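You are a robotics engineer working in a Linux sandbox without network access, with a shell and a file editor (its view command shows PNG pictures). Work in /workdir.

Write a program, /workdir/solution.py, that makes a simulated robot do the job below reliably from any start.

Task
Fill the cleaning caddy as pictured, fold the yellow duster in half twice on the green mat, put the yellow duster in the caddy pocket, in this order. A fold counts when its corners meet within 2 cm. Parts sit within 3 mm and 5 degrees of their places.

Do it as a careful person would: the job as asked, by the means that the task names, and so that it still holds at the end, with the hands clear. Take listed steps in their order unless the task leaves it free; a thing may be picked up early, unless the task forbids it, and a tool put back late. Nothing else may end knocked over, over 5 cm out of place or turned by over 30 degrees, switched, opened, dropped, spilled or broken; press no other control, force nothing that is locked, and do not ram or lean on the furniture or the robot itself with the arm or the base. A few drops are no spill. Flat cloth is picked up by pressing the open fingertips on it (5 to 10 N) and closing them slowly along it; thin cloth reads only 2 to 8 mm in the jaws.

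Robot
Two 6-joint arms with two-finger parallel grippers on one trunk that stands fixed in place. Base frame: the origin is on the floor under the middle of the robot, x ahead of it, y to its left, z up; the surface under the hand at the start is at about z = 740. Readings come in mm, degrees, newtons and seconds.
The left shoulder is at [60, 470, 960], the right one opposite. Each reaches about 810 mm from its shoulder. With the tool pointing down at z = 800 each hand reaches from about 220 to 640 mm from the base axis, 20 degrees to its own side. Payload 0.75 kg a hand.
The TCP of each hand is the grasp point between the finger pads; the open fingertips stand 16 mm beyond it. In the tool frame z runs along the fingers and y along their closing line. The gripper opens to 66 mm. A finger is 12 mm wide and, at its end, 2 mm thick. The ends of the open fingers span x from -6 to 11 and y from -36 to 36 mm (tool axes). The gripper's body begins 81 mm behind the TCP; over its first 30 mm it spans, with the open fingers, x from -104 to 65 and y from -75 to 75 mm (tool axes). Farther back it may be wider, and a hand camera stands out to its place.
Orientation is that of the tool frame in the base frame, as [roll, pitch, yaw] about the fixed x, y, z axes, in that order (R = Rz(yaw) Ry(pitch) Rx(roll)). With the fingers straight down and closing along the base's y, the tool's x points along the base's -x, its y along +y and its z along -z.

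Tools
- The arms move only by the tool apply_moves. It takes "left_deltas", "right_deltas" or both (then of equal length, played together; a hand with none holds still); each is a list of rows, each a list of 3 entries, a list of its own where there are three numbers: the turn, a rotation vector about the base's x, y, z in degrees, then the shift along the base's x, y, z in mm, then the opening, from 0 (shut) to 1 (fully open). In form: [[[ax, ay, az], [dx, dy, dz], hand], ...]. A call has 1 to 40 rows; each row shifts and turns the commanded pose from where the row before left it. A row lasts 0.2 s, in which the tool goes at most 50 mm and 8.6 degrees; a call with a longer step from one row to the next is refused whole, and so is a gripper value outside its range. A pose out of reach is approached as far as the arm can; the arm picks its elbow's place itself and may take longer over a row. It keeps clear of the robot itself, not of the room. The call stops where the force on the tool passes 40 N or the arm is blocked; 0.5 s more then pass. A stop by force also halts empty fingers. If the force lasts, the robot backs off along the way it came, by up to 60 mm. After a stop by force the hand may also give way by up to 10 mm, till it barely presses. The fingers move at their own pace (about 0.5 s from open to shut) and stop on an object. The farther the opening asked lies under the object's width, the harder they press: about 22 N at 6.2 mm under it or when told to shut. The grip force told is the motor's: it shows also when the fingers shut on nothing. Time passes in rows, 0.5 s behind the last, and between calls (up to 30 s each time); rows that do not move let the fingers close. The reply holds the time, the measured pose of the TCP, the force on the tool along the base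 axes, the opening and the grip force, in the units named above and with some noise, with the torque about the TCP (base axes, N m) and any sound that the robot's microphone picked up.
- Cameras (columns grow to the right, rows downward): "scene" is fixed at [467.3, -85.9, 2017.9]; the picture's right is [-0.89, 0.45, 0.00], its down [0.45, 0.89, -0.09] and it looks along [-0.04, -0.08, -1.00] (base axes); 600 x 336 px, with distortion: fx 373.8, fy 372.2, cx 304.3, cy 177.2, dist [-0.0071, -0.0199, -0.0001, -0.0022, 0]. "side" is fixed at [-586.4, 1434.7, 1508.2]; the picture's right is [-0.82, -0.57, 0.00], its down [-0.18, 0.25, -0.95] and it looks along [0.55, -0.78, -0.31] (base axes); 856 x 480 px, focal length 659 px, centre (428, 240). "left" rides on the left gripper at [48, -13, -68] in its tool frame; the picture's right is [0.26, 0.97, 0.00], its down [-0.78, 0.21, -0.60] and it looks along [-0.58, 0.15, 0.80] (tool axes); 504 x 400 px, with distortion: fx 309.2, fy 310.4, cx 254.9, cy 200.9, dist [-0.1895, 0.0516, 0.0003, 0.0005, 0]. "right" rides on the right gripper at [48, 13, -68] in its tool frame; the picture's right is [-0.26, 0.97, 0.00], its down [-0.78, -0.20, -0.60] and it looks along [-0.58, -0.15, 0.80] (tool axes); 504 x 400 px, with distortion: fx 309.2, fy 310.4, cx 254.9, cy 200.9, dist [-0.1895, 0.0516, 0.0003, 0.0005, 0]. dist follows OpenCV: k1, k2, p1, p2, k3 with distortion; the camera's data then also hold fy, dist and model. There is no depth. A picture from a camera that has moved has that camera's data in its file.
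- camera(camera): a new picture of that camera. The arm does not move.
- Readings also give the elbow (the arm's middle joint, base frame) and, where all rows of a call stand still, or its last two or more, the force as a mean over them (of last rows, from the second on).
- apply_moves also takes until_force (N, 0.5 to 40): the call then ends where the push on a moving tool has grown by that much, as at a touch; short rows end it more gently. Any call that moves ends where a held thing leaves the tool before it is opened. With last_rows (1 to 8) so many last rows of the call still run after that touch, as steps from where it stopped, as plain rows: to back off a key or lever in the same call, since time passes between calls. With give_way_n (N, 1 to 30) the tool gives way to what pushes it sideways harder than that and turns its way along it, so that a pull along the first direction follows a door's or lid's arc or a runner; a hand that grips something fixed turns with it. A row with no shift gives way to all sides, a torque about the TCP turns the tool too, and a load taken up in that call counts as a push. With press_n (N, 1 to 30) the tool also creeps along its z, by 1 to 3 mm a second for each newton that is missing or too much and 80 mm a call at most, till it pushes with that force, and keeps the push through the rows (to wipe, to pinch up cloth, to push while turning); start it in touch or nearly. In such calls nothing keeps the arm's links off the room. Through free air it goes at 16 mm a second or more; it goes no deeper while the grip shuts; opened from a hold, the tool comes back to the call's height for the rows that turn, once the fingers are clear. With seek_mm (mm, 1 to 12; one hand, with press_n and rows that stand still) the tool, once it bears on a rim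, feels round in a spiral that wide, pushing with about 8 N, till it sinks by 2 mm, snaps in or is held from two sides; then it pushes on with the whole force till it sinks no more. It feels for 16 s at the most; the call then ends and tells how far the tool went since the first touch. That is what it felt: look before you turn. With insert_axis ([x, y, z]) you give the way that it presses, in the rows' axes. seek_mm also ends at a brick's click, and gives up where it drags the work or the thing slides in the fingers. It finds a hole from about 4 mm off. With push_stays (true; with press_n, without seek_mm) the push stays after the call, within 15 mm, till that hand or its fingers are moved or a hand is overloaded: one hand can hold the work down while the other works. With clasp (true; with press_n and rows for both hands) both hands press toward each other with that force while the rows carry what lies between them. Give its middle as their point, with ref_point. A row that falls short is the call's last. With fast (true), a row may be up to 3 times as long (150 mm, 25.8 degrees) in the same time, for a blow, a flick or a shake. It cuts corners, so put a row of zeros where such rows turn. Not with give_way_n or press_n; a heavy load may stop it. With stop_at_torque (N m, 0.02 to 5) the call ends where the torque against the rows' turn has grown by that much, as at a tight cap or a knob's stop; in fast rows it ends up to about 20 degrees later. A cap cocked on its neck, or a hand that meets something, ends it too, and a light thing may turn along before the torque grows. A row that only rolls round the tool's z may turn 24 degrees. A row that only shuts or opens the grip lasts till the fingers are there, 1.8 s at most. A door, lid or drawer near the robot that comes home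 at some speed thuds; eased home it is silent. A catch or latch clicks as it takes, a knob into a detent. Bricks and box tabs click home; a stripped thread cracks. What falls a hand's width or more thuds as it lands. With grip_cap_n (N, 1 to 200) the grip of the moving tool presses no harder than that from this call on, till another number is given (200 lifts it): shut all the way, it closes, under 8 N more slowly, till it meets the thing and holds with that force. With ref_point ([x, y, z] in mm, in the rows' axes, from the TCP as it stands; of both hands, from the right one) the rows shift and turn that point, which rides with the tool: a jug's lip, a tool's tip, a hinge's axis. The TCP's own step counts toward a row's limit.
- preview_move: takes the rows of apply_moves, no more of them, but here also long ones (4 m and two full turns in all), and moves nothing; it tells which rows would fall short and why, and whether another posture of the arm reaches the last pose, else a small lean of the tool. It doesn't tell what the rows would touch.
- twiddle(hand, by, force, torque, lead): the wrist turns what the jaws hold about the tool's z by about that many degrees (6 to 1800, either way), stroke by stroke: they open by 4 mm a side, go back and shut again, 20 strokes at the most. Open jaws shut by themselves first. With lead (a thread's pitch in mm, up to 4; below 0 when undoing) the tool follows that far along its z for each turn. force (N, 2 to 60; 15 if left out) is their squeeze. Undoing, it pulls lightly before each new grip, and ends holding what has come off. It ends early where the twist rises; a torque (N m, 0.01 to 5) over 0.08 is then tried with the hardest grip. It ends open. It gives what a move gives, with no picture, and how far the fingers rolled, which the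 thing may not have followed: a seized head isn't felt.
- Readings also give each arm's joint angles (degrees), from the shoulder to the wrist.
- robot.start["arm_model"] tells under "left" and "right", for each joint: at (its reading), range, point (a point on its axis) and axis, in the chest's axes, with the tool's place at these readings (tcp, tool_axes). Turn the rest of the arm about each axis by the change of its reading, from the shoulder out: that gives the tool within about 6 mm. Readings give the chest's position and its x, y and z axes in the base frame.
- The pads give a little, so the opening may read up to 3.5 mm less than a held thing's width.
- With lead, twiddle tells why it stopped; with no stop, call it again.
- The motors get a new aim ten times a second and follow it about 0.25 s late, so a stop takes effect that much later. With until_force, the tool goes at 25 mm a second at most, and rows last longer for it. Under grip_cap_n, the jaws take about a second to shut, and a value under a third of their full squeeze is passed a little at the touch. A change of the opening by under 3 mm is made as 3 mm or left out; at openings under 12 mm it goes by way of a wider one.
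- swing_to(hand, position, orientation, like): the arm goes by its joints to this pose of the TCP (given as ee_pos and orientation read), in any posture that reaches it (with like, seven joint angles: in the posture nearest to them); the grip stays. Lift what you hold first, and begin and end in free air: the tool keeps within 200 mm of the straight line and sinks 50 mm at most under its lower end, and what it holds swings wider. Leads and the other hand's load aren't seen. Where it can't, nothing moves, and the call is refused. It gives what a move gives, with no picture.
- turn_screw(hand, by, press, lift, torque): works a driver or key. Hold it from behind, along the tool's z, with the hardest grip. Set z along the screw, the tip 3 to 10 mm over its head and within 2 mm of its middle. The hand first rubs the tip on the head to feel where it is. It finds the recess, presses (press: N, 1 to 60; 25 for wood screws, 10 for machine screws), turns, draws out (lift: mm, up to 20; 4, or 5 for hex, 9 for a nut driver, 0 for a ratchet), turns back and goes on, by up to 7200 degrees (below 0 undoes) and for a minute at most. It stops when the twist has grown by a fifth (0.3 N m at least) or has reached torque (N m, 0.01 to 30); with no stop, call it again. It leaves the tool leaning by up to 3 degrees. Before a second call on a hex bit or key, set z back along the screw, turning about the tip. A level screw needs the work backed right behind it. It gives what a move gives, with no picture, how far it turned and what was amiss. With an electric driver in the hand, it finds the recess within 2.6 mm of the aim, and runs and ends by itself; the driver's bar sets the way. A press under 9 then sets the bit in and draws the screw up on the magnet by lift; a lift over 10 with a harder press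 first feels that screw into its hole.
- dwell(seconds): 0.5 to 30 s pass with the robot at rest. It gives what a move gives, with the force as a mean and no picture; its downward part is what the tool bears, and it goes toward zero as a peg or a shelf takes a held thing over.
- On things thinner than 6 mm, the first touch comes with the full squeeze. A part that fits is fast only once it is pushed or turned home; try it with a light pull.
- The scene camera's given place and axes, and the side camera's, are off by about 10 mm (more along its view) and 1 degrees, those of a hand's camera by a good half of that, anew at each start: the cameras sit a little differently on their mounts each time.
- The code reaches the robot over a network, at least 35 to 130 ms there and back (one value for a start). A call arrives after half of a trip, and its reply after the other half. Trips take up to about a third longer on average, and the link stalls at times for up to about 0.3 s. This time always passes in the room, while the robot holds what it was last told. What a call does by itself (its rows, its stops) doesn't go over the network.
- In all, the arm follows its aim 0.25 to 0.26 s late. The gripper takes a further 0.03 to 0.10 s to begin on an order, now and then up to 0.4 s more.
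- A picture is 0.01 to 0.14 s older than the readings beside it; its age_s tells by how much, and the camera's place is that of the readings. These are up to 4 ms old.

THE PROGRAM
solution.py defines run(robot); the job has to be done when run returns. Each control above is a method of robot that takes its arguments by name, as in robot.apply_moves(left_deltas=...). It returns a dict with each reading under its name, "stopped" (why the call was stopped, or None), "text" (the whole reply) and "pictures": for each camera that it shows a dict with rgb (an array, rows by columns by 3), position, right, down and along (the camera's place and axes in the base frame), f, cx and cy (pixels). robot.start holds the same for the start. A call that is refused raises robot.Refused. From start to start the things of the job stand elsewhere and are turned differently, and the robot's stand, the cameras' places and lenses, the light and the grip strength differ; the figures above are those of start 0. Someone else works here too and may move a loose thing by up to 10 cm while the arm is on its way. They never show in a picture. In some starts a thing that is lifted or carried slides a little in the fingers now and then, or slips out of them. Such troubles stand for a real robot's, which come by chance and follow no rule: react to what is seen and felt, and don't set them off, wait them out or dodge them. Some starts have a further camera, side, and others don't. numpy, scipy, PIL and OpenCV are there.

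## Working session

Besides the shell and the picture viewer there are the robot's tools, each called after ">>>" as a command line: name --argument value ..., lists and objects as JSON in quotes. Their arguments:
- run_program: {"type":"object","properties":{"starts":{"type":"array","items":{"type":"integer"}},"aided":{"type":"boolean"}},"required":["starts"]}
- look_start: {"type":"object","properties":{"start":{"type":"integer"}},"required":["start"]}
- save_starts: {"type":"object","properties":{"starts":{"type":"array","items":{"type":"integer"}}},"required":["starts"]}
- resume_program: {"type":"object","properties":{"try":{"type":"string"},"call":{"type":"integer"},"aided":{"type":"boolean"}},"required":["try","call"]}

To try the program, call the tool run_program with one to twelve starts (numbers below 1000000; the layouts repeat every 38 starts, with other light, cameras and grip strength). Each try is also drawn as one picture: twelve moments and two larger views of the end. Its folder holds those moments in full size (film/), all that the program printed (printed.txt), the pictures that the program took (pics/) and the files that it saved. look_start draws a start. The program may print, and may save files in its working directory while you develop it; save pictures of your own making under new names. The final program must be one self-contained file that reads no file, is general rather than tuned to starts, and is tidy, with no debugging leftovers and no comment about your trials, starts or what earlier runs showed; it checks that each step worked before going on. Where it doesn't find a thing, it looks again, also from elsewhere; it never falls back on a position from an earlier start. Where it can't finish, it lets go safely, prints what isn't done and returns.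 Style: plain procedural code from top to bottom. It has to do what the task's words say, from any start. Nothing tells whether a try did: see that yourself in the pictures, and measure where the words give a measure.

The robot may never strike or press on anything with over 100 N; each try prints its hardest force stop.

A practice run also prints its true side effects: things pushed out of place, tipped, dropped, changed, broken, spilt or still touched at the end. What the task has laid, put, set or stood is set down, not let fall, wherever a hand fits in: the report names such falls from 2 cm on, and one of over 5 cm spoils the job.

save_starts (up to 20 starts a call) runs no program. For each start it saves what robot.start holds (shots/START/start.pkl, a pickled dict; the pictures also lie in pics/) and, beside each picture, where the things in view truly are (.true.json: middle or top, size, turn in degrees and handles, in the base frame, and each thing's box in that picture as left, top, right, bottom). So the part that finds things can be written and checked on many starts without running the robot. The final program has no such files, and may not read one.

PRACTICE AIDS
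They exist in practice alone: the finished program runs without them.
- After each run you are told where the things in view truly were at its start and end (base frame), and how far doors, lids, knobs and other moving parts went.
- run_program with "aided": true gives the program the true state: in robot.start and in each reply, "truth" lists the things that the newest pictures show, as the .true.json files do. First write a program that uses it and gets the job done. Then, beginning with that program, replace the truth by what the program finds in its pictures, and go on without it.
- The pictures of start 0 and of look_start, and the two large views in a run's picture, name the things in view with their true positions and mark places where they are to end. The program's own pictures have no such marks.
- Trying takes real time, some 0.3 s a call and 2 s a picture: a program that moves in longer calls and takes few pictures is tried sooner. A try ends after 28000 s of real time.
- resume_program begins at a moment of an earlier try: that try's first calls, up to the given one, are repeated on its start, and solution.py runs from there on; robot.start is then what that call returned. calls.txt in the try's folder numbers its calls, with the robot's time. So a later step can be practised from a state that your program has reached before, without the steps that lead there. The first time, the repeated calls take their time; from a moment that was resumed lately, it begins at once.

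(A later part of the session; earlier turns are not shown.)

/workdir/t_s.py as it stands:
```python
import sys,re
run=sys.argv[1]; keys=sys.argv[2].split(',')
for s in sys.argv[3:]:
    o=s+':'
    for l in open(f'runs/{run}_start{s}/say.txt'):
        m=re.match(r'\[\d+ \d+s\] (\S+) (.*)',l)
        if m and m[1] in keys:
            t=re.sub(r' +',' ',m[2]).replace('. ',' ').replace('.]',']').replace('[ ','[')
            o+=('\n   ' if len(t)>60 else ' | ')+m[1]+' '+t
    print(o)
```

>>> run_program --starts '[1,4,19,20,22,7,9,13,15,16,0,2]' --aided true

```text
start 1: the program ran to its end; ended at 224 s after 72 calls; force stops 0; side effects: none; picture: runs/038_start1/film.png
truly, at the start (base frame, mm): cleaning caddy middle [454.0, -427.0, 753.0], turned 91.0 degrees; contact spray can middle [535.0, 214.0, 792.0], turned -46.0 degrees; key polish bottle middle [466.0, 107.0, 788.0], turned 100.0 degrees; swab tube middle [693.0, 181.0, 782.0], turned 66.0 degrees; key brush middle [515.0, 309.0, 786.0], turned 68.0 degrees; head cleaner bottle middle [622.0, 248.0, 775.0], turned 74.0 degrees; fader grease pot middle [319.0, 132.0, 763.0], turned -145.0 degrees; dust blower middle [622.0, 160.0, 794.0], turned 43.0 degrees; cleaning cassette box middle [337.0, 254.0, 773.0], turned -65.0 degrees; screen wipes pack middle [390.0, 117.0, 770.0], turned 102.0 degrees; yellow duster middle [461.0, -136.0, 743.0], its own corners [[304.0, -2.0, 743.0], [326.0, -282.0, 744.0], [609.0, -265.0, 743.0], [587.0, 15.0, 743.0]], 100% lying open; green mat top [460.0, -135.0, 742.0], turned -90.0 degrees; caddy pocket top [527.0, -427.0, 746.0], turned 91.0 degrees; yellow patch plug middle [387.0, 584.0, 745.0], turned -176.0 degrees; yellow patch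 plug middle [343.0, 584.0, 745.0], turned -177.0 degrees; modular synth middle [490.0, 755.0, 772.0], turned -90.0 degrees
truly, at the end (base frame, mm): cleaning caddy middle [454.0, -427.0, 753.0], turned 91.0 degrees; contact spray can middle [535.0, 214.0, 792.0], turned -46.0 degrees; key polish bottle middle [466.0, 107.0, 788.0], turned 100.0 degrees; swab tube middle [693.0, 181.0, 782.0], turned 66.0 degrees; key brush middle [515.0, 309.0, 786.0], turned 68.0 degrees; head cleaner bottle middle [622.0, 248.0, 775.0], turned 74.0 degrees; fader grease pot middle [319.0, 132.0, 763.0], turned -145.0 degrees; dust blower middle [622.0, 160.0, 794.0], turned 43.0 degrees; cleaning cassette box middle [337.0, 254.0, 773.0], turned -65.0 degrees; screen wipes pack middle [390.0, 117.0, 770.0], turned 102.0 degrees; yellow duster middle [528.0, -426.0, 753.0], its own corners [[450.0, -377.0, 750.0], [484.0, -371.0, 766.0], [466.0, -362.0, 756.0], [469.0, -373.0, 748.0]], 28% lying open; green mat top [460.0, -135.0, 742.0], turned -90.0 degrees; caddy pocket top [527.0, -427.0, 746.0], turned 91.0 degrees; yellow patch plug middle [343.0, 584.0, 745.0], turned -177.0 degrees; yellow patch plug middle [387.0, 584.0, 745.0], turned -176.0 degrees; yellow patch lead middle [365.0, 487.0, 742.0]
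an arm fell short of its goal; trying again
the duster's lowest layer was not caught; trying again

start 4: the program ran to its end; ended at 303 s after 107 calls; force stops 1, the hardest at 40 N; side effects: none; picture: runs/038_start4/film.png
truly, at the start (base frame, mm): cleaning caddy middle [506.0, -346.0, 753.0], turned -80.0 degrees; contact spray can middle [547.0, 263.0, 792.0], turned 139.0 degrees; key polish bottle middle [698.0, 427.0, 788.0], turned -55.0 degrees; swab tube middle [631.0, 353.0, 782.0], turned -105.0 degrees; key brush middle [330.0, 244.0, 786.0], turned 56.0 degrees; head cleaner bottle middle [282.0, 333.0, 775.0], turned -39.0 degrees; fader grease pot middle [353.0, 305.0, 763.0], turned 107.0 degrees; dust blower middle [612.0, 463.0, 794.0], turned -40.0 degrees; cleaning cassette box middle [405.0, 398.0, 773.0], turned -111.0 degrees; screen wipes pack middle [467.0, 275.0, 770.0], turned 78.0 degrees; yellow duster middle [481.0, 18.0, 743.0], its own corners [[319.0, 145.0, 743.0], [352.0, -134.0, 744.0], [635.0, -105.0, 743.0], [601.0, 174.0, 743.0]], 100% lying open; green mat top [460.0, 15.0, 742.0], turned -90.0 degrees; caddy pocket top [434.0, -359.0, 746.0], turned -80.0 degrees
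truly, at the end (base frame, mm): cleaning caddy middle [549.0, -358.0, 753.0], turned -78.0 degrees; contact spray can middle [547.0, 263.0, 792.0], turned 139.0 degrees; key polish bottle middle [698.0, 427.0, 788.0], turned -55.0 degrees; swab tube middle [631.0, 353.0, 782.0], turned -105.0 degrees; key brush middle [330.0, 244.0, 786.0], turned 56.0 degrees; head cleaner bottle middle [282.0, 333.0, 775.0], turned -39.0 degrees; fader grease pot middle [353.0, 305.0, 763.0], turned 107.0 degrees; dust blower middle [612.0, 463.0, 794.0], turned -40.0 degrees; cleaning cassette box middle [405.0, 398.0, 773.0], turned -111.0 degrees; screen wipes pack middle [467.0, 275.0, 770.0], turned 78.0 degrees; yellow duster middle [490.0, -395.0, 756.0], its own corners [[460.0, -414.0, 747.0], [433.0, -376.0, 755.0], [408.0, -390.0, 747.0], [419.0, -409.0, 747.0]], 25% lying open; green mat top [460.0, 15.0, 742.0], turned -90.0 degrees; caddy pocket top [477.0, -372.0, 746.0], turned -78.0 degrees; yellow patch lead middle [365.0, 637.0, 742.0]; yellow patch plug middle [343.0, 734.0, 745.0], turned -177.0 degrees; yellow patch plug middle [387.0, 734.0, 745.0], turned -176.0 degrees
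the duster's lowest layer was not caught; trying again
stopped in row 7 (right hand): the force on the tool passed its limit at 40 N (the readings are from after the stop); the commanded pose is now the measured one; trying again
the duster's lowest layer was not caught; trying again
^^
  File "solution.py", line 1981, in call
    raise SystemError('time cap')
SystemError: time cap

start 19: the program ran to its end; ended at 169 s after 47 calls; force stops 0; side effects: none; picture: runs/038_start19/film.png
truly, at the start (base frame, mm): cleaning caddy middle [528.0, -528.0, 753.0], turned -82.0 degrees; contact spray can middle [281.0, 149.0, 792.0], turned 72.0 degrees; key polish bottle middle [514.0, 255.0, 788.0], turned 165.0 degrees; swab tube middle [446.0, 125.0, 782.0], turned 69.0 degrees; key brush middle [517.0, 108.0, 786.0], turned 135.0 degrees; head cleaner bottle middle [569.0, 129.0, 775.0], turned 9.0 degrees; fader grease pot middle [626.0, 246.0, 763.0], turned -4.0 degrees; dust blower middle [378.0, 120.0, 794.0], turned -99.0 degrees; cleaning cassette box middle [456.0, 211.0, 773.0], turned -86.0 degrees; screen wipes pack middle [404.0, 190.0, 770.0], turned -125.0 degrees; yellow duster middle [454.0, -145.0, 743.0], its own corners [[304.0, -3.0, 743.0], [311.0, -284.0, 744.0], [595.0, -282.0, 743.0], [588.0, -1.0, 743.0]], 100% lying open; green mat top [460.0, -135.0, 742.0], turned -90.0 degrees; caddy pocket top [455.0, -538.0, 746.0], turned -82.0 degrees; yellow patch plug middle [387.0, 584.0, 745.0], turned -176.0 degrees; yellow patch plug middle [343.0, 584.0, 745.0], turned -177.0 degrees; modular synth middle [490.0, 755.0, 772.0], turned -90.0 degrees
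truly, at the end (base frame, mm): cleaning caddy middle [528.0, -528.0, 753.0], turned -82.0 degrees; contact spray can middle [281.0, 149.0, 792.0], turned 72.0 degrees; key polish bottle middle [514.0, 255.0, 788.0], turned 165.0 degrees; swab tube middle [446.0, 125.0, 782.0], turned 69.0 degrees; key brush middle [517.0, 108.0, 786.0], turned 135.0 degrees; head cleaner bottle middle [569.0, 129.0, 775.0], turned 9.0 degrees; fader grease pot middle [626.0, 246.0, 763.0], turned -4.0 degrees; dust blower middle [378.0, 120.0, 794.0], turned -99.0 degrees; cleaning cassette box middle [456.0, 211.0, 773.0], turned -86.0 degrees; screen wipes pack middle [404.0, 190.0, 770.0], turned -125.0 degrees; yellow duster middle [471.0, -533.0, 756.0], its own corners [[519.0, -576.0, 755.0], [533.0, -600.0, 758.0], [529.0, -602.0, 754.0], [512.0, -583.0, 758.0]], 25% lying open; green mat top [460.0, -135.0, 742.0], turned -90.0 degrees; caddy pocket top [455.0, -538.0, 746.0], turned -82.0 degrees; yellow patch plug middle [343.0, 584.0, 745.0], turned -177.0 degrees; yellow patch plug middle [387.0, 584.0, 745.0], turned -176.0 degrees; yellow patch lead middle [365.0, 487.0, 742.0]

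start 20: the program ran to its end; ended at 204 s after 62 calls; force stops 0; side effects: none; picture: runs/038_start20/film.png
truly, at the start (base frame, mm): cleaning caddy middle [512.0, -436.0, 753.0], turned -85.0 degrees; contact spray can middle [564.0, 238.0, 792.0], turned 75.0 degrees; key polish bottle middle [525.0, 363.0, 788.0], turned 2.0 degrees; swab tube middle [696.0, 285.0, 782.0], turned 120.0 degrees; key brush middle [466.0, 152.0, 786.0], turned -76.0 degrees; head cleaner bottle middle [393.0, 396.0, 775.0], turned 44.0 degrees; fader grease pot middle [308.0, 193.0, 763.0], turned 118.0 degrees; dust blower middle [383.0, 169.0, 794.0], turned 176.0 degrees; cleaning cassette box middle [487.0, 240.0, 773.0], turned -116.0 degrees; screen wipes pack middle [308.0, 269.0, 770.0], turned 86.0 degrees; yellow duster middle [450.0, -109.0, 743.0], its own corners [[293.0, 25.0, 743.0], [315.0, -255.0, 744.0], [598.0, -238.0, 743.0], [576.0, 42.0, 743.0]], 100% lying open; green mat top [460.0, -85.0, 742.0], turned -90.0 degrees; caddy pocket top [439.0, -443.0, 746.0], turned -85.0 degrees; orange patch lead middle [455.0, 462.0, 742.0]; purple patch lead middle [545.0, 462.0, 742.0]; caddy leaflet middle [741.0, -66.0, 873.0], turned -89.0 degrees
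truly, at the end (base frame, mm): cleaning caddy middle [512.0, -436.0, 753.0], turned -85.0 degrees; contact spray can middle [564.0, 238.0, 792.0], turned 75.0 degrees; key polish bottle middle [525.0, 363.0, 788.0], turned 2.0 degrees; swab tube middle [696.0, 285.0, 782.0], turned 120.0 degrees; key brush middle [466.0, 152.0, 786.0], turned -76.0 degrees; head cleaner bottle middle [393.0, 396.0, 775.0], turned 44.0 degrees; fader grease pot middle [308.0, 193.0, 763.0], turned 118.0 degrees; dust blower middle [383.0, 169.0, 794.0], turned 176.0 degrees; cleaning cassette box middle [487.0, 240.0, 773.0], turned -116.0 degrees; screen wipes pack middle [308.0, 269.0, 770.0], turned 86.0 degrees; yellow duster middle [439.0, -432.0, 751.0], its own corners [[385.0, -367.0, 747.0], [374.0, -367.0, 749.0], [367.0, -370.0, 747.0], [387.0, -388.0, 748.0]], 29% lying open; green mat top [460.0, -85.0, 742.0], turned -90.0 degrees; caddy pocket top [439.0, -443.0, 746.0], turned -85.0 degrees; yellow patch plug middle [343.0, 634.0, 745.0], turned -177.0 degrees; yellow patch plug middle [387.0, 634.0, 745.0], turned -176.0 degrees; yellow patch lead middle [365.0, 537.0, 742.0]
the duster's lowest layer was not caught; trying again

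start 22: the program ran to its end; ended at 254 s after 74 calls; force stops 0; side effects: none; picture: runs/038_start22/film.png
truly, at the start (base frame, mm): cleaning caddy middle [495.0, -355.0, 753.0], turned -76.0 degrees; contact spray can middle [596.0, 337.0, 792.0], turned 48.0 degrees; key polish bottle middle [492.0, 408.0, 788.0], turned -14.0 degrees; swab tube middle [599.0, 433.0, 782.0], turned 35.0 degrees; key brush middle [703.0, 279.0, 786.0], turned 42.0 degrees; head cleaner bottle middle [428.0, 326.0, 775.0], turned -176.0 degrees; fader grease pot middle [308.0, 259.0, 763.0], turned -23.0 degrees; dust blower middle [685.0, 468.0, 794.0], turned 156.0 degrees; cleaning cassette box middle [297.0, 394.0, 773.0], turned -74.0 degrees; screen wipes pack middle [517.0, 243.0, 770.0], turned -168.0 degrees; yellow duster middle [448.0, 44.0, 743.0], its own corners [[297.0, 185.0, 743.0], [307.0, -96.0, 744.0], [590.0, -92.0, 743.0], [581.0, 189.0, 743.0]], 100% lying open; green mat top [460.0, 15.0, 742.0], turned -90.0 degrees; caddy pocket top [423.0, -374.0, 746.0], turned -76.0 degrees; yellow patch plug middle [343.0, 734.0, 745.0], turned -177.0 degrees; yellow patch plug middle [387.0, 734.0, 745.0], turned -176.0 degrees; yellow patch lead middle [365.0, 637.0, 742.0]
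truly, at the end (base frame, mm): cleaning caddy middle [538.0, -369.0, 753.0], turned -72.0 degrees; contact spray can middle [596.0, 337.0, 792.0], turned 48.0 degrees; key polish bottle middle [492.0, 408.0, 788.0], turned -14.0 degrees; swab tube middle [599.0, 433.0, 782.0], turned 35.0 degrees; key brush middle [703.0, 279.0, 786.0], turned 42.0 degrees; head cleaner bottle middle [428.0, 326.0, 775.0], turned -176.0 degrees; fader grease pot middle [308.0, 259.0, 763.0], turned -23.0 degrees; dust blower middle [685.0, 468.0, 794.0], turned 156.0 degrees; cleaning cassette box middle [297.0, 394.0, 773.0], turned -74.0 degrees; screen wipes pack middle [517.0, 243.0, 770.0], turned -168.0 degrees; yellow duster middle [435.0, -359.0, 764.0], its own corners [[355.0, -333.0, 755.0], [475.0, -413.0, 755.0], [488.0, -436.0, 751.0], [364.0, -366.0, 755.0]], 26% lying open; green mat top [460.0, 15.0, 742.0], turned -90.0 degrees; caddy pocket top [468.0, -391.0, 746.0], turned -72.0 degrees; yellow patch lead middle [365.0, 637.0, 742.0]; yellow patch plug middle [343.0, 734.0, 745.0], turned -177.0 degrees; yellow patch plug middle [387.0, 734.0, 745.0], turned -176.0 degrees

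start 7: the program ran to its end; ended at 189 s after 59 calls; force stops 0; side effects: none; picture: runs/038_start7/film.png
truly, at the start (base frame, mm): cleaning caddy middle [473.0, -357.0, 753.0], turned -84.0 degrees; contact spray can middle [543.0, 362.0, 792.0], turned 81.0 degrees; key polish bottle middle [475.0, 301.0, 788.0], turned -53.0 degrees; swab tube middle [368.0, 369.0, 782.0], turned -47.0 degrees; key brush middle [684.0, 293.0, 786.0], turned 179.0 degrees; head cleaner bottle middle [593.0, 316.0, 775.0], turned 91.0 degrees; fader grease pot middle [294.0, 228.0, 763.0], turned -141.0 degrees; dust blower middle [317.0, 438.0, 794.0], turned -31.0 degrees; cleaning cassette box middle [452.0, 413.0, 773.0], turned -81.0 degrees; screen wipes pack middle [392.0, 285.0, 770.0], turned 8.0 degrees; yellow duster middle [481.0, 5.0, 743.0], its own corners [[325.0, 140.0, 743.0], [345.0, -140.0, 744.0], [628.0, -125.0, 743.0], [608.0, 155.0, 743.0]], 100% lying open; green mat top [460.0, 15.0, 742.0], turned -90.0 degrees; caddy pocket top [400.0, -365.0, 746.0], turned -84.0 degrees
truly, at the end (base frame, mm): cleaning caddy middle [473.0, -357.0, 753.0], turned -84.0 degrees; contact spray can middle [543.0, 362.0, 792.0], turned 81.0 degrees; key polish bottle middle [475.0, 301.0, 788.0], turned -53.0 degrees; swab tube middle [368.0, 369.0, 782.0], turned -47.0 degrees; key brush middle [684.0, 293.0, 786.0], turned 179.0 degrees; head cleaner bottle middle [593.0, 316.0, 775.0], turned 91.0 degrees; fader grease pot middle [294.0, 228.0, 763.0], turned -141.0 degrees; dust blower middle [317.0, 438.0, 794.0], turned -31.0 degrees; cleaning cassette box middle [452.0, 413.0, 773.0], turned -81.0 degrees; screen wipes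 pack middle [392.0, 285.0, 770.0], turned 8.0 degrees; yellow duster middle [413.0, -362.0, 755.0], its own corners [[465.0, -404.0, 754.0], [471.0, -420.0, 766.0], [467.0, -426.0, 769.0], [448.0, -408.0, 755.0]], 28% lying open; green mat top [460.0, 15.0, 742.0], turned -90.0 degrees; caddy pocket top [400.0, -365.0, 746.0], turned -84.0 degrees; yellow patch lead middle [365.0, 637.0, 742.0]; yellow patch plug middle [343.0, 734.0, 745.0], turned -177.0 degrees; yellow patch plug middle [387.0, 734.0, 745.0], turned -176.0 degrees
the duster's lowest layer was not caught; trying again

start 9: the program ran to its end; ended at 221 s after 62 calls; force stops 0; side effects: none; picture: runs/038_start9/film.png
truly, at the start (base frame, mm): cleaning caddy middle [548.0, -442.0, 753.0], turned 100.0 degrees; contact spray can middle [321.0, 179.0, 792.0], turned 97.0 degrees; key polish bottle middle [556.0, 334.0, 788.0], turned 69.0 degrees; swab tube middle [721.0, 346.0, 782.0], turned -73.0 degrees; key brush middle [720.0, 283.0, 786.0], turned -155.0 degrees; head cleaner bottle middle [601.0, 258.0, 775.0], turned 149.0 degrees; fader grease pot middle [306.0, 303.0, 763.0], turned 7.0 degrees; dust blower middle [519.0, 171.0, 794.0], turned -111.0 degrees; cleaning cassette box middle [453.0, 266.0, 773.0], turned -44.0 degrees; screen wipes pack middle [298.0, 122.0, 771.0], turned -138.0 degrees; yellow duster middle [438.0, -76.0, 743.0], its own corners [[281.0, 58.0, 743.0], [303.0, -223.0, 744.0], [587.0, -204.0, 743.0], [564.0, 76.0, 743.0]], 100% lying open; green mat top [460.0, -85.0, 742.0], turned -90.0 degrees; caddy pocket top [621.0, -429.0, 746.0], turned 100.0 degrees; yellow patch plug middle [343.0, 634.0, 745.0], turned -177.0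 degrees; yellow patch plug middle [387.0, 634.0, 745.0], turned -176.0 degrees; modular synth middle [490.0, 805.0, 772.0], turned -90.0 degrees
truly, at the end (base frame, mm): cleaning caddy middle [548.0, -442.0, 753.0], turned 100.0 degrees; contact spray can middle [321.0, 179.0, 792.0], turned 97.0 degrees; key polish bottle middle [556.0, 334.0, 788.0], turned 69.0 degrees; swab tube middle [721.0, 346.0, 782.0], turned -73.0 degrees; key brush middle [720.0, 283.0, 786.0], turned -155.0 degrees; head cleaner bottle middle [601.0, 258.0, 775.0], turned 149.0 degrees; fader grease pot middle [306.0, 303.0, 763.0], turned 7.0 degrees; dust blower middle [519.0, 171.0, 794.0], turned -111.0 degrees; cleaning cassette box middle [453.0, 266.0, 773.0], turned -44.0 degrees; screen wipes pack middle [298.0, 122.0, 771.0], turned -138.0 degrees; yellow duster middle [629.0, -425.0, 751.0], its own corners [[548.0, -367.0, 747.0], [574.0, -355.0, 755.0], [565.0, -364.0, 750.0], [545.0, -390.0, 747.0]], 29% lying open; green mat top [460.0, -85.0, 742.0], turned -90.0 degrees; caddy pocket top [621.0, -429.0, 746.0], turned 100.0 degrees; yellow patch plug middle [343.0, 634.0, 745.0], turned -177.0 degrees; yellow patch plug middle [387.0, 634.0, 745.0], turned -176.0 degrees; yellow patch lead middle [365.0, 537.0, 742.0]
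the left hand has not got hold of the duster; trying again

start 13: the program ran to its end; ended at 201 s after 63 calls; force stops 0; side effects: none; picture: runs/038_start13/film.png
truly, at the start (base frame, mm): cleaning caddy middle [493.0, -381.0, 753.0], turned 98.0 degrees; contact spray can middle [501.0, 388.0, 792.0], turned 17.0 degrees; key polish bottle middle [542.0, 319.0, 788.0], turned 108.0 degrees; swab tube middle [539.0, 250.0, 782.0], turned -68.0 degrees; key brush middle [678.0, 272.0, 786.0], turned 136.0 degrees; head cleaner bottle middle [477.0, 281.0, 775.0], turned 9.0 degrees; fader grease pot middle [721.0, 402.0, 763.0], turned -109.0 degrees; dust blower middle [322.0, 346.0, 794.0], turned -117.0 degrees; cleaning cassette box middle [415.0, 317.0, 773.0], turned -89.0 degrees; screen wipes pack middle [359.0, 270.0, 770.0], turned -178.0 degrees; yellow duster middle [451.0, 4.0, 743.0], its own corners [[283.0, 124.0, 743.0], [330.0, -154.0, 744.0], [610.0, -111.0, 743.0], [563.0, 166.0, 743.0]], 100% lying open; green mat top [460.0, 15.0, 742.0], turned -90.0 degrees; caddy pocket top [566.0, -370.0, 746.0], turned 98.0 degrees
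truly, at the end (base frame, mm): cleaning caddy middle [493.0, -381.0, 753.0], turned 98.0 degrees; contact spray can middle [501.0, 388.0, 792.0], turned 17.0 degrees; key polish bottle middle [542.0, 319.0, 788.0], turned 108.0 degrees; swab tube middle [539.0, 250.0, 782.0], turned -68.0 degrees; key brush middle [678.0, 272.0, 786.0], turned 136.0 degrees; head cleaner bottle middle [477.0, 281.0, 775.0], turned 9.0 degrees; fader grease pot middle [721.0, 402.0, 763.0], turned -109.0 degrees; dust blower middle [322.0, 346.0, 794.0], turned -117.0 degrees; cleaning cassette box middle [415.0, 317.0, 773.0], turned -89.0 degrees; screen wipes pack middle [359.0, 270.0, 770.0], turned -178.0 degrees; yellow duster middle [562.0, -372.0, 758.0], its own corners [[611.0, -405.0, 754.0], [633.0, -415.0, 747.0], [631.0, -433.0, 747.0], [620.0, -410.0, 763.0]], 24% lying open; green mat top [460.0, 15.0, 742.0], turned -90.0 degrees; caddy pocket top [566.0, -370.0, 746.0], turned 98.0 degrees; yellow patch lead middle [365.0, 637.0, 742.0]; orange patch plug middle [433.0, 659.0, 745.0], turned -177.0 degrees; orange patch lead middle [455.0, 562.0, 742.0]
the duster's lowest layer was not caught; trying again

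start 15: the program ran to its end; ended at 169 s after 46 calls; force stops 0; side effects: none; picture: runs/038_start15/film.png
truly, at the start (base frame, mm): cleaning caddy middle [478.0, -471.0, 753.0], turned -85.0 degrees; contact spray can middle [483.0, 131.0, 792.0], turned -180.0 degrees; key polish bottle middle [694.0, 194.0, 788.0], turned -71.0 degrees; swab tube middle [296.0, 270.0, 782.0], turned 74.0 degrees; key brush middle [295.0, 156.0, 786.0], turned -83.0 degrees; head cleaner bottle middle [586.0, 341.0, 775.0], turned -116.0 degrees; fader grease pot middle [679.0, 410.0, 763.0], turned 124.0 degrees; dust blower middle [438.0, 189.0, 794.0], turned 171.0 degrees; cleaning cassette box middle [509.0, 281.0, 773.0], turned -68.0 degrees; screen wipes pack middle [363.0, 163.0, 770.0], turned -84.0 degrees; yellow duster middle [446.0, -95.0, 743.0], its own corners [[295.0, 46.0, 743.0], [305.0, -235.0, 744.0], [589.0, -230.0, 743.0], [578.0, 51.0, 743.0]], 100% lying open; green mat top [460.0, -85.0, 742.0], turned -90.0 degrees; caddy pocket top [405.0, -477.0, 746.0], turned -85.0 degrees; caddy leaflet middle [744.0, -85.0, 873.0], turned -90.0 degrees
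truly, at the end (base frame, mm): cleaning caddy middle [478.0, -471.0, 753.0], turned -85.0 degrees; contact spray can middle [483.0, 131.0, 792.0], turned -180.0 degrees; key polish bottle middle [694.0, 194.0, 788.0], turned -71.0 degrees; swab tube middle [296.0, 270.0, 782.0], turned 74.0 degrees; key brush middle [295.0, 156.0, 786.0], turned -83.0 degrees; head cleaner bottle middle [586.0, 341.0, 775.0], turned -116.0 degrees; fader grease pot middle [679.0, 410.0, 763.0], turned 124.0 degrees; dust blower middle [438.0, 189.0, 794.0], turned 171.0 degrees; cleaning cassette box middle [509.0, 281.0, 773.0], turned -68.0 degrees; screen wipes pack middle [363.0, 163.0, 770.0], turned -84.0 degrees; yellow duster middle [410.0, -479.0, 755.0], its own corners [[457.0, -534.0, 753.0], [484.0, -531.0, 757.0], [482.0, -534.0, 756.0], [456.0, -543.0, 750.0]], 26% lying open; green mat top [460.0, -85.0, 742.0], turned -90.0 degrees; caddy pocket top [405.0, -477.0, 746.0], turned -85.0 degrees; yellow patch plug middle [343.0, 634.0, 745.0], turned -177.0 degrees; yellow patch plug middle [387.0, 634.0, 745.0], turned -176.0 degrees; yellow patch lead middle [365.0, 537.0, 742.0]

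start 16: the program ran to its end; ended at 301 s after 106 calls; force stops 0; side effects: none; picture: runs/038_start16/film.png
truly, at the start (base frame, mm): cleaning caddy middle [643.0, -500.0, 753.0], turned 93.0 degrees; contact spray can middle [596.0, 102.0, 792.0], turned -62.0 degrees; key polish bottle middle [652.0, 298.0, 788.0], turned 128.0 degrees; swab tube middle [688.0, 204.0, 782.0], turned -22.0 degrees; key brush middle [485.0, 140.0, 786.0], turned -177.0 degrees; head cleaner bottle middle [680.0, 138.0, 775.0], turned 133.0 degrees; fader grease pot middle [395.0, 326.0, 763.0], turned 31.0 degrees; dust blower middle [574.0, 210.0, 794.0], turned -172.0 degrees; cleaning cassette box middle [422.0, 219.0, 773.0], turned -88.0 degrees; screen wipes pack middle [417.0, 117.0, 770.0], turned 65.0 degrees; yellow duster middle [511.0, -136.0, 743.0], its own corners [[354.0, -2.0, 743.0], [376.0, -282.0, 744.0], [659.0, -265.0, 743.0], [637.0, 15.0, 743.0]], 100% lying open; green mat top [510.0, -135.0, 742.0], turned -90.0 degrees; caddy pocket top [716.0, -496.0, 746.0], turned 93.0 degrees; yellow patch plug middle [393.0, 584.0, 745.0], turned -177.0 degrees; yellow patch plug middle [437.0, 584.0, 745.0], turned -176.0 degrees; modular synth middle [540.0, 755.0, 772.0], turned -90.0 degrees
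truly, at the end (base frame, mm): cleaning caddy middle [643.0, -500.0, 753.0], turned 93.0 degrees; contact spray can middle [596.0, 102.0, 792.0], turned -62.0 degrees; key polish bottle middle [652.0, 298.0, 788.0], turned 128.0 degrees; swab tube middle [688.0, 204.0, 782.0], turned -22.0 degrees; key brush middle [485.0, 140.0, 786.0], turned -177.0 degrees; head cleaner bottle middle [680.0, 138.0, 775.0], turned 133.0 degrees; fader grease pot middle [395.0, 326.0, 763.0], turned 31.0 degrees; dust blower middle [574.0, 210.0, 794.0], turned -172.0 degrees; cleaning cassette box middle [422.0, 219.0, 773.0], turned -88.0 degrees; screen wipes pack middle [417.0, 117.0, 770.0], turned 65.0 degrees; yellow duster middle [403.0, -111.0, 747.0], its own corners [[330.0, -81.0, 744.0], [318.0, -75.0, 752.0], [307.0, -90.0, 741.0], [340.0, -105.0, 743.0]], 30% lying open; green mat top [510.0, -135.0, 742.0], turned -90.0 degrees; caddy pocket top [716.0, -496.0, 746.0], turned 93.0 degrees; yellow patch plug middle [393.0, 584.0, 745.0], turned -177.0 degrees; yellow patch plug middle [437.0, 584.0, 745.0], turned -176.0 degrees; yellow patch lead middle [415.0, 487.0, 742.0]
the duster's lowest layer was not caught; trying again
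the duster's lowest layer was not caught; trying again
the duster's lowest layer was not caught; trying again
the duster's lowest layer was not caught; trying again
the duster's lowest layer was not caught; trying again
^^
  File "solution.py", line 1981, in call
    raise SystemError('time cap')
SystemError: time cap

start 0: the program ran to its end; ended at 81 s after 31 calls; force stops 0; side effects: none; picture: runs/038_start0/film.png
truly, at the start (base frame, mm): cleaning caddy middle [496.0, -529.0, 753.0], turned -92.0 degrees; contact spray can middle [306.0, 272.0, 792.0], turned -56.0 degrees; key polish bottle middle [548.0, 134.0, 788.0], turned 142.0 degrees; swab tube middle [579.0, 216.0, 782.0], turned -48.0 degrees; key brush middle [475.0, 73.0, 786.0], turned -59.0 degrees; head cleaner bottle middle [617.0, 140.0, 775.0], turned -5.0 degrees; fader grease pot middle [309.0, 60.0, 763.0], turned -157.0 degrees; dust blower middle [489.0, 254.0, 794.0], turned -165.0 degrees; cleaning cassette box middle [459.0, 160.0, 773.0], turned -109.0 degrees; screen wipes pack middle [415.0, 66.0, 770.0], turned -98.0 degrees; yellow duster middle [414.0, -217.0, 743.0], its own corners [[252.0, -90.0, 743.0], [285.0, -369.0, 744.0], [567.0, -340.0, 743.0], [534.0, -61.0, 743.0]], 100% lying open; green mat top [410.0, -185.0, 742.0], turned -90.0 degrees; caddy pocket top [423.0, -527.0, 746.0], turned -92.0 degrees; modular synth middle [440.0, 705.0, 772.0], turned -90.0 degrees; yellow patch plug middle [337.0, 534.0, 745.0], turned -176.0 degrees; yellow patch plug middle [293.0, 534.0, 745.0], turned -177.0 degrees
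truly, at the end (base frame, mm): cleaning caddy middle [496.0, -529.0, 753.0], turned -92.0 degrees; contact spray can middle [306.0, 272.0, 792.0], turned -56.0 degrees; key polish bottle middle [548.0, 134.0, 788.0], turned 142.0 degrees; swab tube middle [579.0, 216.0, 782.0], turned -48.0 degrees; key brush middle [475.0, 73.0, 786.0], turned -59.0 degrees; head cleaner bottle middle [617.0, 140.0, 775.0], turned -5.0 degrees; fader grease pot middle [309.0, 60.0, 763.0], turned -157.0 degrees; dust blower middle [489.0, 254.0, 794.0], turned -165.0 degrees; cleaning cassette box middle [459.0, 160.0, 773.0], turned -109.0 degrees; screen wipes pack middle [415.0, 66.0, 770.0], turned -98.0 degrees; yellow duster middle [378.0, -138.0, 744.0], its own corners [[344.0, 20.0, 744.0], [279.0, -254.0, 746.0], [279.0, -257.0, 743.0], [351.0, 15.0, 743.0]], 54% lying open; green mat top [410.0, -185.0, 742.0], turned -90.0 degrees; caddy pocket top [423.0, -527.0, 746.0], turned -92.0 degrees; yellow patch plug middle [293.0, 534.0, 745.0], turned -177.0 degrees; yellow patch plug middle [337.0, 534.0, 745.0], turned -176.0 degrees; modular synth middle [440.0, 705.0, 772.0], turned -90.0 degrees
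the duster lies out of the reach of both hands; trying again
the duster lies out of the reach of both hands; trying again
the duster lies out of the reach of both hands; trying again
the duster lies out of the reach of both hands; trying again
the duster lies out of the reach of both hands; trying again
the duster lies out of the reach of both hands; trying again
the duster lies out of the reach of both hands; trying again
the duster lies out of the reach of both hands; trying again

start 2: the program ran to its end; ended at 301 s after 100 calls; force stops 0; side effects: none; picture: runs/038_start2/film.png
truly, at the start (base frame, mm): cleaning caddy middle [476.0, -413.0, 753.0], turned 97.0 degrees; contact spray can middle [777.0, 230.0, 792.0], turned 134.0 degrees; key polish bottle middle [531.0, 404.0, 788.0], turned -45.0 degrees; swab tube middle [747.0, 389.0, 782.0], turned 0.0 degrees; key brush middle [536.0, 268.0, 786.0], turned 174.0 degrees; head cleaner bottle middle [593.0, 230.0, 775.0], turned -6.0 degrees; fader grease pot middle [611.0, 324.0, 763.0], turned 71.0 degrees; dust blower middle [357.0, 399.0, 794.0], turned 70.0 degrees; cleaning cassette box middle [460.0, 236.0, 773.0], turned -110.0 degrees; screen wipes pack middle [439.0, 324.0, 770.0], turned 158.0 degrees; yellow duster middle [511.0, -36.0, 743.0], its own corners [[354.0, 98.0, 743.0], [376.0, -182.0, 744.0], [659.0, -165.0, 743.0], [637.0, 115.0, 743.0]], 100% lying open; green mat top [510.0, -35.0, 742.0], turned -90.0 degrees; caddy pocket top [548.0, -403.0, 746.0], turned 97.0 degrees; yellow patch plug middle [393.0, 684.0, 745.0], turned -177.0 degrees; yellow patch plug middle [437.0, 684.0, 745.0], turned -176.0 degrees; yellow patch lead middle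 [415.0, 587.0, 742.0]
truly, at the end (base frame, mm): cleaning caddy middle [480.0, -414.0, 753.0], turned 97.0 degrees; contact spray can middle [777.0, 230.0, 792.0], turned 134.0 degrees; key polish bottle middle [531.0, 404.0, 788.0], turned -45.0 degrees; swab tube middle [747.0, 389.0, 782.0], turned 0.0 degrees; key brush middle [536.0, 268.0, 786.0], turned 174.0 degrees; head cleaner bottle middle [593.0, 230.0, 775.0], turned -6.0 degrees; fader grease pot middle [611.0, 324.0, 763.0], turned 71.0 degrees; dust blower middle [357.0, 399.0, 794.0], turned 70.0 degrees; cleaning cassette box middle [460.0, 236.0, 773.0], turned -110.0 degrees; screen wipes pack middle [439.0, 324.0, 770.0], turned 158.0 degrees; yellow duster middle [589.0, -427.0, 756.0], its own corners [[529.0, -427.0, 747.0], [534.0, -415.0, 752.0], [521.0, -431.0, 759.0], [543.0, -429.0, 748.0]], 25% lying open; green mat top [510.0, -35.0, 742.0], turned -90.0 degrees; caddy pocket top [553.0, -405.0, 746.0], turned 97.0 degrees; yellow patch plug middle [393.0, 684.0, 745.0], turned -177.0 degrees; yellow patch lead middle [415.0, 587.0, 742.0]; yellow patch plug middle [437.0, 684.0, 745.0], turned -176.0 degrees
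the duster's lowest layer was not caught; trying again
the duster's lowest layer was not caught; trying again
the duster's lowest layer was not caught; trying again
^^
  File "solution.py", line 1981, in call
    raise SystemError('time cap')
SystemError: time cap
```

```bash
cd /workdir; python3 t_s.py 038 cfg,R,under,TROUBLE 1 20 9 16 4 22 13 0 19 7 15 2 | sed 's/| R pairs 28. 28. //' | cut -c1-260; python3 t_r2s.py 038 | cut -c1-150; python3 t_r3s.py 038
```

```text
1: | cfg 1 42 | TROUBLE an arm fell short of its goal | R pairs 284 284 | R pairs 29 19 | R [13 19 16] [27 4 0] z749 max 31 | under 1.00 [1 94 96 77] | TROUBLE the duster's lowest layer was not caught | R [23 15 25] [17 4 -1] z755 max 31 | under 0.04 [86 92 88
20: | cfg 1 42 | R pairs 10 4 | R [-4 -3 5] [-18 2 5] z748 max 25 | under 1.00 [1 92 79 74] | TROUBLE the duster's lowest layer was not caught | R [2 -14 2] [-11 2 5] z748 max 21 | under 0.04 [82 78 75 75] | R [-8 -24 3] [-8 6 7] z749 max 27
9: | cfg 1 42 | R pairs 9 7 | TROUBLE the left hand has not got hold of the duster | R pairs 47 8 | R [19 13 7] [22 46 14] z748 max 48 | under 0.00 [84 93 95 79] | R [13 1 1] [26 45 13] z755 max 46
16: | cfg 1 42 | R pairs 11 6 | R [-3 -8 12] [1 14 13] z750 max 20 | under 0.88 [1 104 93 78] | TROUBLE the duster's lowest layer was not caught | R [-3 -21 5] [1 16 15] z758 max 30 | under 0.94 [1 111 73 73] | TROUBLE the duster's lowest layer was not caught 
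4: | cfg -1 10 | R pairs 10 8 | R [0 0 5] [-4 5 5] z749 max 11 | under 0.04 [78 105 81 75] | R [-23 -25 -9] [2 -4 -1] z761 max 25 | under 0.00 [14 13 19 16] | R [-63 -44 -3] [21 21 12] z747 max 67 | under 0.92 [5 80 87 5] | TROUBLE the duster's lowest layer wa
   TROUBLE stopped in row 7 (right hand): the force on the tool passed its limit at 40 N (the readings are from after the stop); the commanded pose is now the measured one | R [-46 -8 18] [33 28 8] z749 max 69 | under 1.00 [5 75 81 5] | TROUBLE the duster's lo
22: | cfg -1 10 | R pairs 10 6 | R [0 -6 0] [-11 5 5] z749 max 17 | under 0.10 [80 89 79 72] | R [-26 -28 -9] [8 0 -5] z761 max 28 | under 0.06 [10 15 17 19] | R [-27 -32 25] [24 33 8] z749 max 62 | under 0.31 [8 74 85 5] | R [-16 9 14] [-143 -120 22] z755 max
13: | cfg -1 10 | R pairs 27 20 | R [15 25 18] [15 -2 8] z749 max 25 | under 1.00 [1 89 97 75] | TROUBLE the duster's lowest layer was not caught | R [18 16 22] [16 2 10] z759 max 29 | under 0.00 [83 99 109 75] | R [-24 -13 9] [-5 -3 -16] z763 max 35
0: | cfg -1 10 | R pairs 9 4 | TROUBLE the duster lies out of the reach of both hands | R pairs 9 4 | TROUBLE the duster lies out of the reach of both hands | R pairs 9 4 | TROUBLE the duster lies out of the reach of both hands | R pairs 9 4 | TROUBLE the dust
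19: | cfg -1 32 | R pairs 11 5 | R [0 -4 3] [-11 1 4] z749 max 15 | under 0.12 [82 90 79 75] | R [-27 -27 -1] [6 -4 -4] z758 max 28
7: | cfg -1 32 | R pairs 9 6 | R [-9 -5 5] [-13 8 6] z748 max 24 | under 0.88 [1 105 77 71] | TROUBLE the duster's lowest layer was not caught | R [-5 -21 1] [-9 5 6] z747 max 22 | under 0.00 [82 77 72 72] | R [-16 -25 2] [7 -8 -7] z769 max 30
15: | cfg -1 32 | R pairs 11 4 | R [-1 -7 4] [17 27 5] z748 max 28 | under 0.04 [75 89 77 87] | R [-18 -12 1] [-21 -28 -4] z757 max 31
2: | cfg -1 32 | R pairs 12 4 | R [-4 -5 4] [-11 -1 2] z749 max 15 | under 0.98 [1 91 79 73] | TROUBLE the duster's lowest layer was not caught | R [0 -15 2] [-9 0 0] z747 max 18 | under 0.10 [82 86 74 75] | R [-15 -24 -4] [4 -5 -3] z769 max 25 | under 0.00 [1
38_4 w11 pre[ -8  -1   2  -2] pin[-11  -5  -5  -8] z3,1 g4.3 1.9 hang[ -4  -2  -1   0] g4.3 1.9 d 99>103 end[ -2   4  -0|  3  -4  -7]
38_2 w15 pre[-10   2  -1  -3] pin[-13  -3  -8  -9] z3,1 g3.7 3.3 hang[ -7  -6  -6  -4] g3.5 1.8 d 98> 99 end[ -5   3  -1| 10   4  -4]
38_19 w15 pre[ -8   2   0  -2] pin[-11  -3  -7  -8] z2,1 g3.0 1.9 hang[ -2  -0   3   5] g2.9 1.8 d 99>102 end[ -8   4   1|  8   2  -4]
38_22 w17 pre[ -8   1  -2  -6] pin[-11  -3   6   4] z4,1 g4.5 4.5 hang[  4  14  21  21] g3.8 2.2 d 98>100 end[ -9   7   4|  6   2  -4]
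38_16 w20 pre[ -8   2  -3  -6] pin[-18  -7  -0  -8] z4,1 g2.5 2.0 hang[ -9  -3 -15 -13] g2.2 1.7 d 96> 99 end[  3  15   0|  1  -4 -17]
38_7 w24 pre[ -7   1   2  -2] pin[-13  -6  -6  -8] z4,1 g2.6 1.8 hang[ -4  -4  -3  -6] g2.4 1.8 d 98>102 end[ -3   9   0| 16  -2  -8]
38_20 w25 pre[-11  -2  -1  -3] pin[-15  -8  -6  -7] z3,1 g4.1 3.2 hang[ -7  -5  -3  -5] g2.5 2.0 d 97>100 end[ -9   4  -1| 16   1  -7]
38_13 w25 pre[ 20   2   1   3] pin[ 13 -10   0   4] z3,1 g3.4 1.9 hang[ 15 -12   3  17] g2.7 1.9 d103>106 end[  1 -19  -7|-21 -16 -19]
38_15 w28 pre[ -7   3  -2  -2] pin[-13  -4 -12 -13] z3,1 g4.7 4.9 hang[ -5   2 -18 -18] g4.2 1.8 d 98>100 end[ 11  22  -0|-12 -17  -6]
38_1 w31 pre[ 25   4   4   4] pin[ 19  -7  -5  -2] z3,1 g3.1 2.8 hang[ 21  -5  -2  12] g3.1 2.0 d112>113 end[  9 -11 -12|-29 -16 -11]
38_9 w48 pre[-30   5 -22 -22] pin[-34  -4 -25 -24] z3,2 g3.2 4.8 hang[-12   1 -11 -15] g2.6 1.9 d 91> 97 end[  0  21   4|-29 -42 -15]
  ok 38_15 g56 pre[ 16  10  22  17|  9  19] l4.9 t-0> z2.5 l4.9 g4.4 x[  1   5] z[  5  15   8  18]
  ok 38_19 g56 pre[ 20  16  23  20|-11   1] l5.2 t0> z2.8 l5.0 g4.1 x[  2   1] z[ 11   5   9  20]
  ok 38_22 g56 pre[ 22  16  22  21|-10   5] l5.0 t-0> z2.0 l4.9 g4.6 x[  2   0] z[ 12   4  11  21]
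  ok 38_4 g56 pre[ 15  15  21  16| -8   1] l5.0 t-0> z2.9 l4.9 g4.1 x[  1   0] z[  8   5  11  35]
  ok 38_9 g56 pre[ 24  17  12   5| -9  15] l4.8 t0> z3.5 l4.9 g4.5 x[  1   2] z[ 15   9  23  39]
MISS 38_1 g56 pre[ 16  21  17   2| 18  -6] l5.0 t-0> z3.2 l4.8 g3.9 x[ 39   3] z[  1   6  25  23]
MISS 38_13 g56 pre[ 12  23  16  -2| 14  -3] l4.8 t0> z3.4 l5.0 g3.7 x[ 33   1] z[  1   5  27  19]
MISS 38_16 g56 pre[  6   2  21   9|-11   2] l4.3 t30> z2.4 l4.2 g3.6 x[ 31   2] z[  1   5  20  31]
MISS 38_2 g56 pre[ 15  14  23  19|-12  -2] l4.9 t0> z3.0 l4.8 g3.5 x[ 35   0] z[  1   4   9  21]
MISS 38_20 g56 pre[ 13  14  23  17|-20  -0] l5.1 t-0> z2.7 l5.1 g4.0 x[ 36   2] z[  1   4   9  22]
MISS 38_7 g56 pre[  8  12  22  17|-20   1] l5.1 t-0> z2.8 l4.7 g4.6 x[ 27   1] z[  1   2   8  34]
```

```bash
cd /workdir; python3 t_s.py 033 cfg,R2,R3,R 100 101 24 25 6 82 | cut -c1-200; python3 t_s.py 034 cfg,R2,R3,R 0 10 11 2 26 28 33 5 | sed 's/| R pairs [0-9]* [0-9]* //g' | cut -c1-200;  python3 t_s.py 035 R 1 12 13 15 4 7 8 9 | sed 's/| R pairs [0-9]* [0-9]* //g' | cut -c1-200; grep -n "release\|CFG = \|def drop_corner" -A0 runs/035_start1/solution.py | tail -8; sed -n '/^def by_corner/,/^def experiment/p' runs/033_start6/solution.py | tail -22
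```

```text
100: | cfg 22 (45, 10, 6) | R2 [7 0 -4 0] [12 0 -1 -3] max 17 top 771 | R3 [0 0 1 -4] [-9 0 5 4] max 15 top 773
101: | cfg 30 (45, 10, 6) | R2 [4 0 -7 -1] [1 0 -4 -7] max 12 top 766 | R3 [-10 0 -1 -12] [-6 0 6 5] max 15 top 764
24: | cfg 30 (36, 10, 6) | R2 [8 0 -3 4] [8 0 0 -1] max 14 top 766 | R3 [-8 0 0 -10] [-10 0 1 0] max 15 top 767
25: | cfg 15 (36, 10, 6) | R2 [3 0 -8 -2] [4 0 -10 -9] max 18 top 764 | R3 [-6 0 -3 -10] [-2 0 14 13] max 18 top 770
6: | cfg 22 (36, 10, 6) | R2 [8 0 -4 2] [18 0 -1 5] max 23 top 766 | R3 [-4 0 0 -5] [-17 0 -1 -3] max 23 top 764
82: | cfg 15 (45, 10, 6) | R2 [8 0 -4 1] [16 0 -4 3] max 24 top 772 | R3 [-2 0 -2 -7] [-10 0 6 3] max 21 top 776
0: | cfg [30] [46, 0] | R2 [3 0 -7 -3] [6 0 0 -8] max 15 | R3 [-4 0 3 -16] [-6 0 7 11] max 22
10: | cfg [37] [54, 5] | R2 [11 0 -5 1] [10 0 -4 -7] max 21 | R3 [-35 0 2 -20] [-62 0 5 3] max 76
11: | cfg [30] [54, 5] | R2 [6 0 -6 2] [1 0 2 -4] max 12 | R3 [-13 0 -1 -11] [-8 0 1 1] max 16
2: | cfg [37] [46, 11] | R2 [12 0 -1 5] [14 0 0 0] max 19 | R3 [-4 0 1 -16] [-15 0 4 -1] max 22
26: | cfg [30] [46, 11] | R2 [6 0 -5 1] [7 0 1 -3] max 13 | R3 [-8 0 1 -16] [-7 0 4 4] max 30
28: | cfg [30] [46, 11] | R2 [8 0 -7 -2] [1 0 1 -11] max 16 | R3 [-14 0 1 -14] [-7 0 6 9] max 20
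33: | cfg [37] [54, 5] | R2 [8 0 -5 2] [9 0 4 -1] max 14 | R3 [-11 0 0 -10] [-10 0 1 3] max 16
5: | cfg [37] [46, 11] | R2 [10 0 -1 1] [15 0 -1 2] max 19 | R3 [4 0 3 -6] [-14 0 4 -1] max 26
1: | R [-2 -8 4] [-8 6 3] z749 max 15 | R [-7 -19 2] [-7 5 5] z758 max 24
12: | R [-3 -8 4] [-7 5 2] z749 max 13 | R [-8 -14 2] [-12 7 3] z756 max 20
13: | R [1 -3 6] [-8 4 4] z749 max 13 | R [-11 -18 0] [-10 0 1] z764 max 25
15: | R [2 -3 3] [-9 3 6] z749 max 15 | R [-3 -14 0] [-10 2 5] z753 max 16
4: | R [-2 -5 2] [-2 8 7] z749 max 11 | R [-3 -14 1] [-5 7 6] z769 max 27
7: | R [3 -3 6] [-5 5 5] z749 max 12 | R [-4 -14 1] [-5 7 6] z758 max 19
8: | R [1 -2 0] [-20 -1 2] z749 max 22 | R [1 -1 2] [-8 9 7] z761 max 20
9: | R [-1 -5 3] [-5 6 7] z749 max 13 | R [1 -17 -3] [-9 4 5] z759 max 22
--
1839:    release(bot, HANDS, rot_z(towards)[:, 0])
--
1890:def drop_corner(bot, outward):
--
1930:        release(bot, low, np.zeros(3))
--
1954:CFG = {'bite': 46, 'lean': 6, 'drift': 0, 'h': 9, 'end': 25, 'shift': 25, 'rise': 8, 'open': 50}
            facing_ = heading(outward) + wrap(towards + 90 * (1 - sign) - heading(outward))
            ways = [(a, heading(outward), np.degrees(drop / gap), 0), (held - outward * 25 + 70 * UP, heading(outward), 0, 30), (held - outward * .6 * L + (L + 20) * UP, heading(outward), 0, 30)]
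            ways += [(end - d * back + up * UP, facing_, sign * lean, 30) for back, up, lean in
                     ((L + 14, L + 55, 0), (L + 12, L + 20, 0), (L + 5, L - 12, 10), (.62 * L + 10, .78 * L, 15), (.28 * L, .42 * L, 20), (12, 16, 25), (0, 9, 25))]
            cost, plan = plan_stations(bot, {'right': ways}, gap)
            options.append((cost + abs(facing_ - heading(outward)) / 90 + (sign < 0), plan, towards, sign))
    cost, plan, towards, sign = min(options, key=lambda o: o[0])
    say('plan3', [round(float(o[0]), 1) for o in options], round(towards), sign, plan['right'][:, 4].astype(int), plan['right'][0, 5:])
    pinch(bot, {'right': pose_at(plan['right'][0])}, gap, -outward * gap / 2, force)
    say('gaps', bot['right']['gap'])
    result(bot, 'C3', heading(outward))
    look(bot, 'right')
    plan['right'][0, :3] = held
    lead(bot, plan, slice(4))
    look(bot, 'right')
    result(bot, 'H3', towards)
    lead(bot, plan, slice(3, None), 7)
    release(bot, ['right'], rot_z(towards)[:, 0])
    result(bot, 'R3', towards)
    say('in', ((true_corners(bot) - pocket) @ rot_z(towards)).mean(0).round())
    inspect(bot, 'right', pocket, facing('right', pocket), 260, obstacles(bot))
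def experiment(bot):
```

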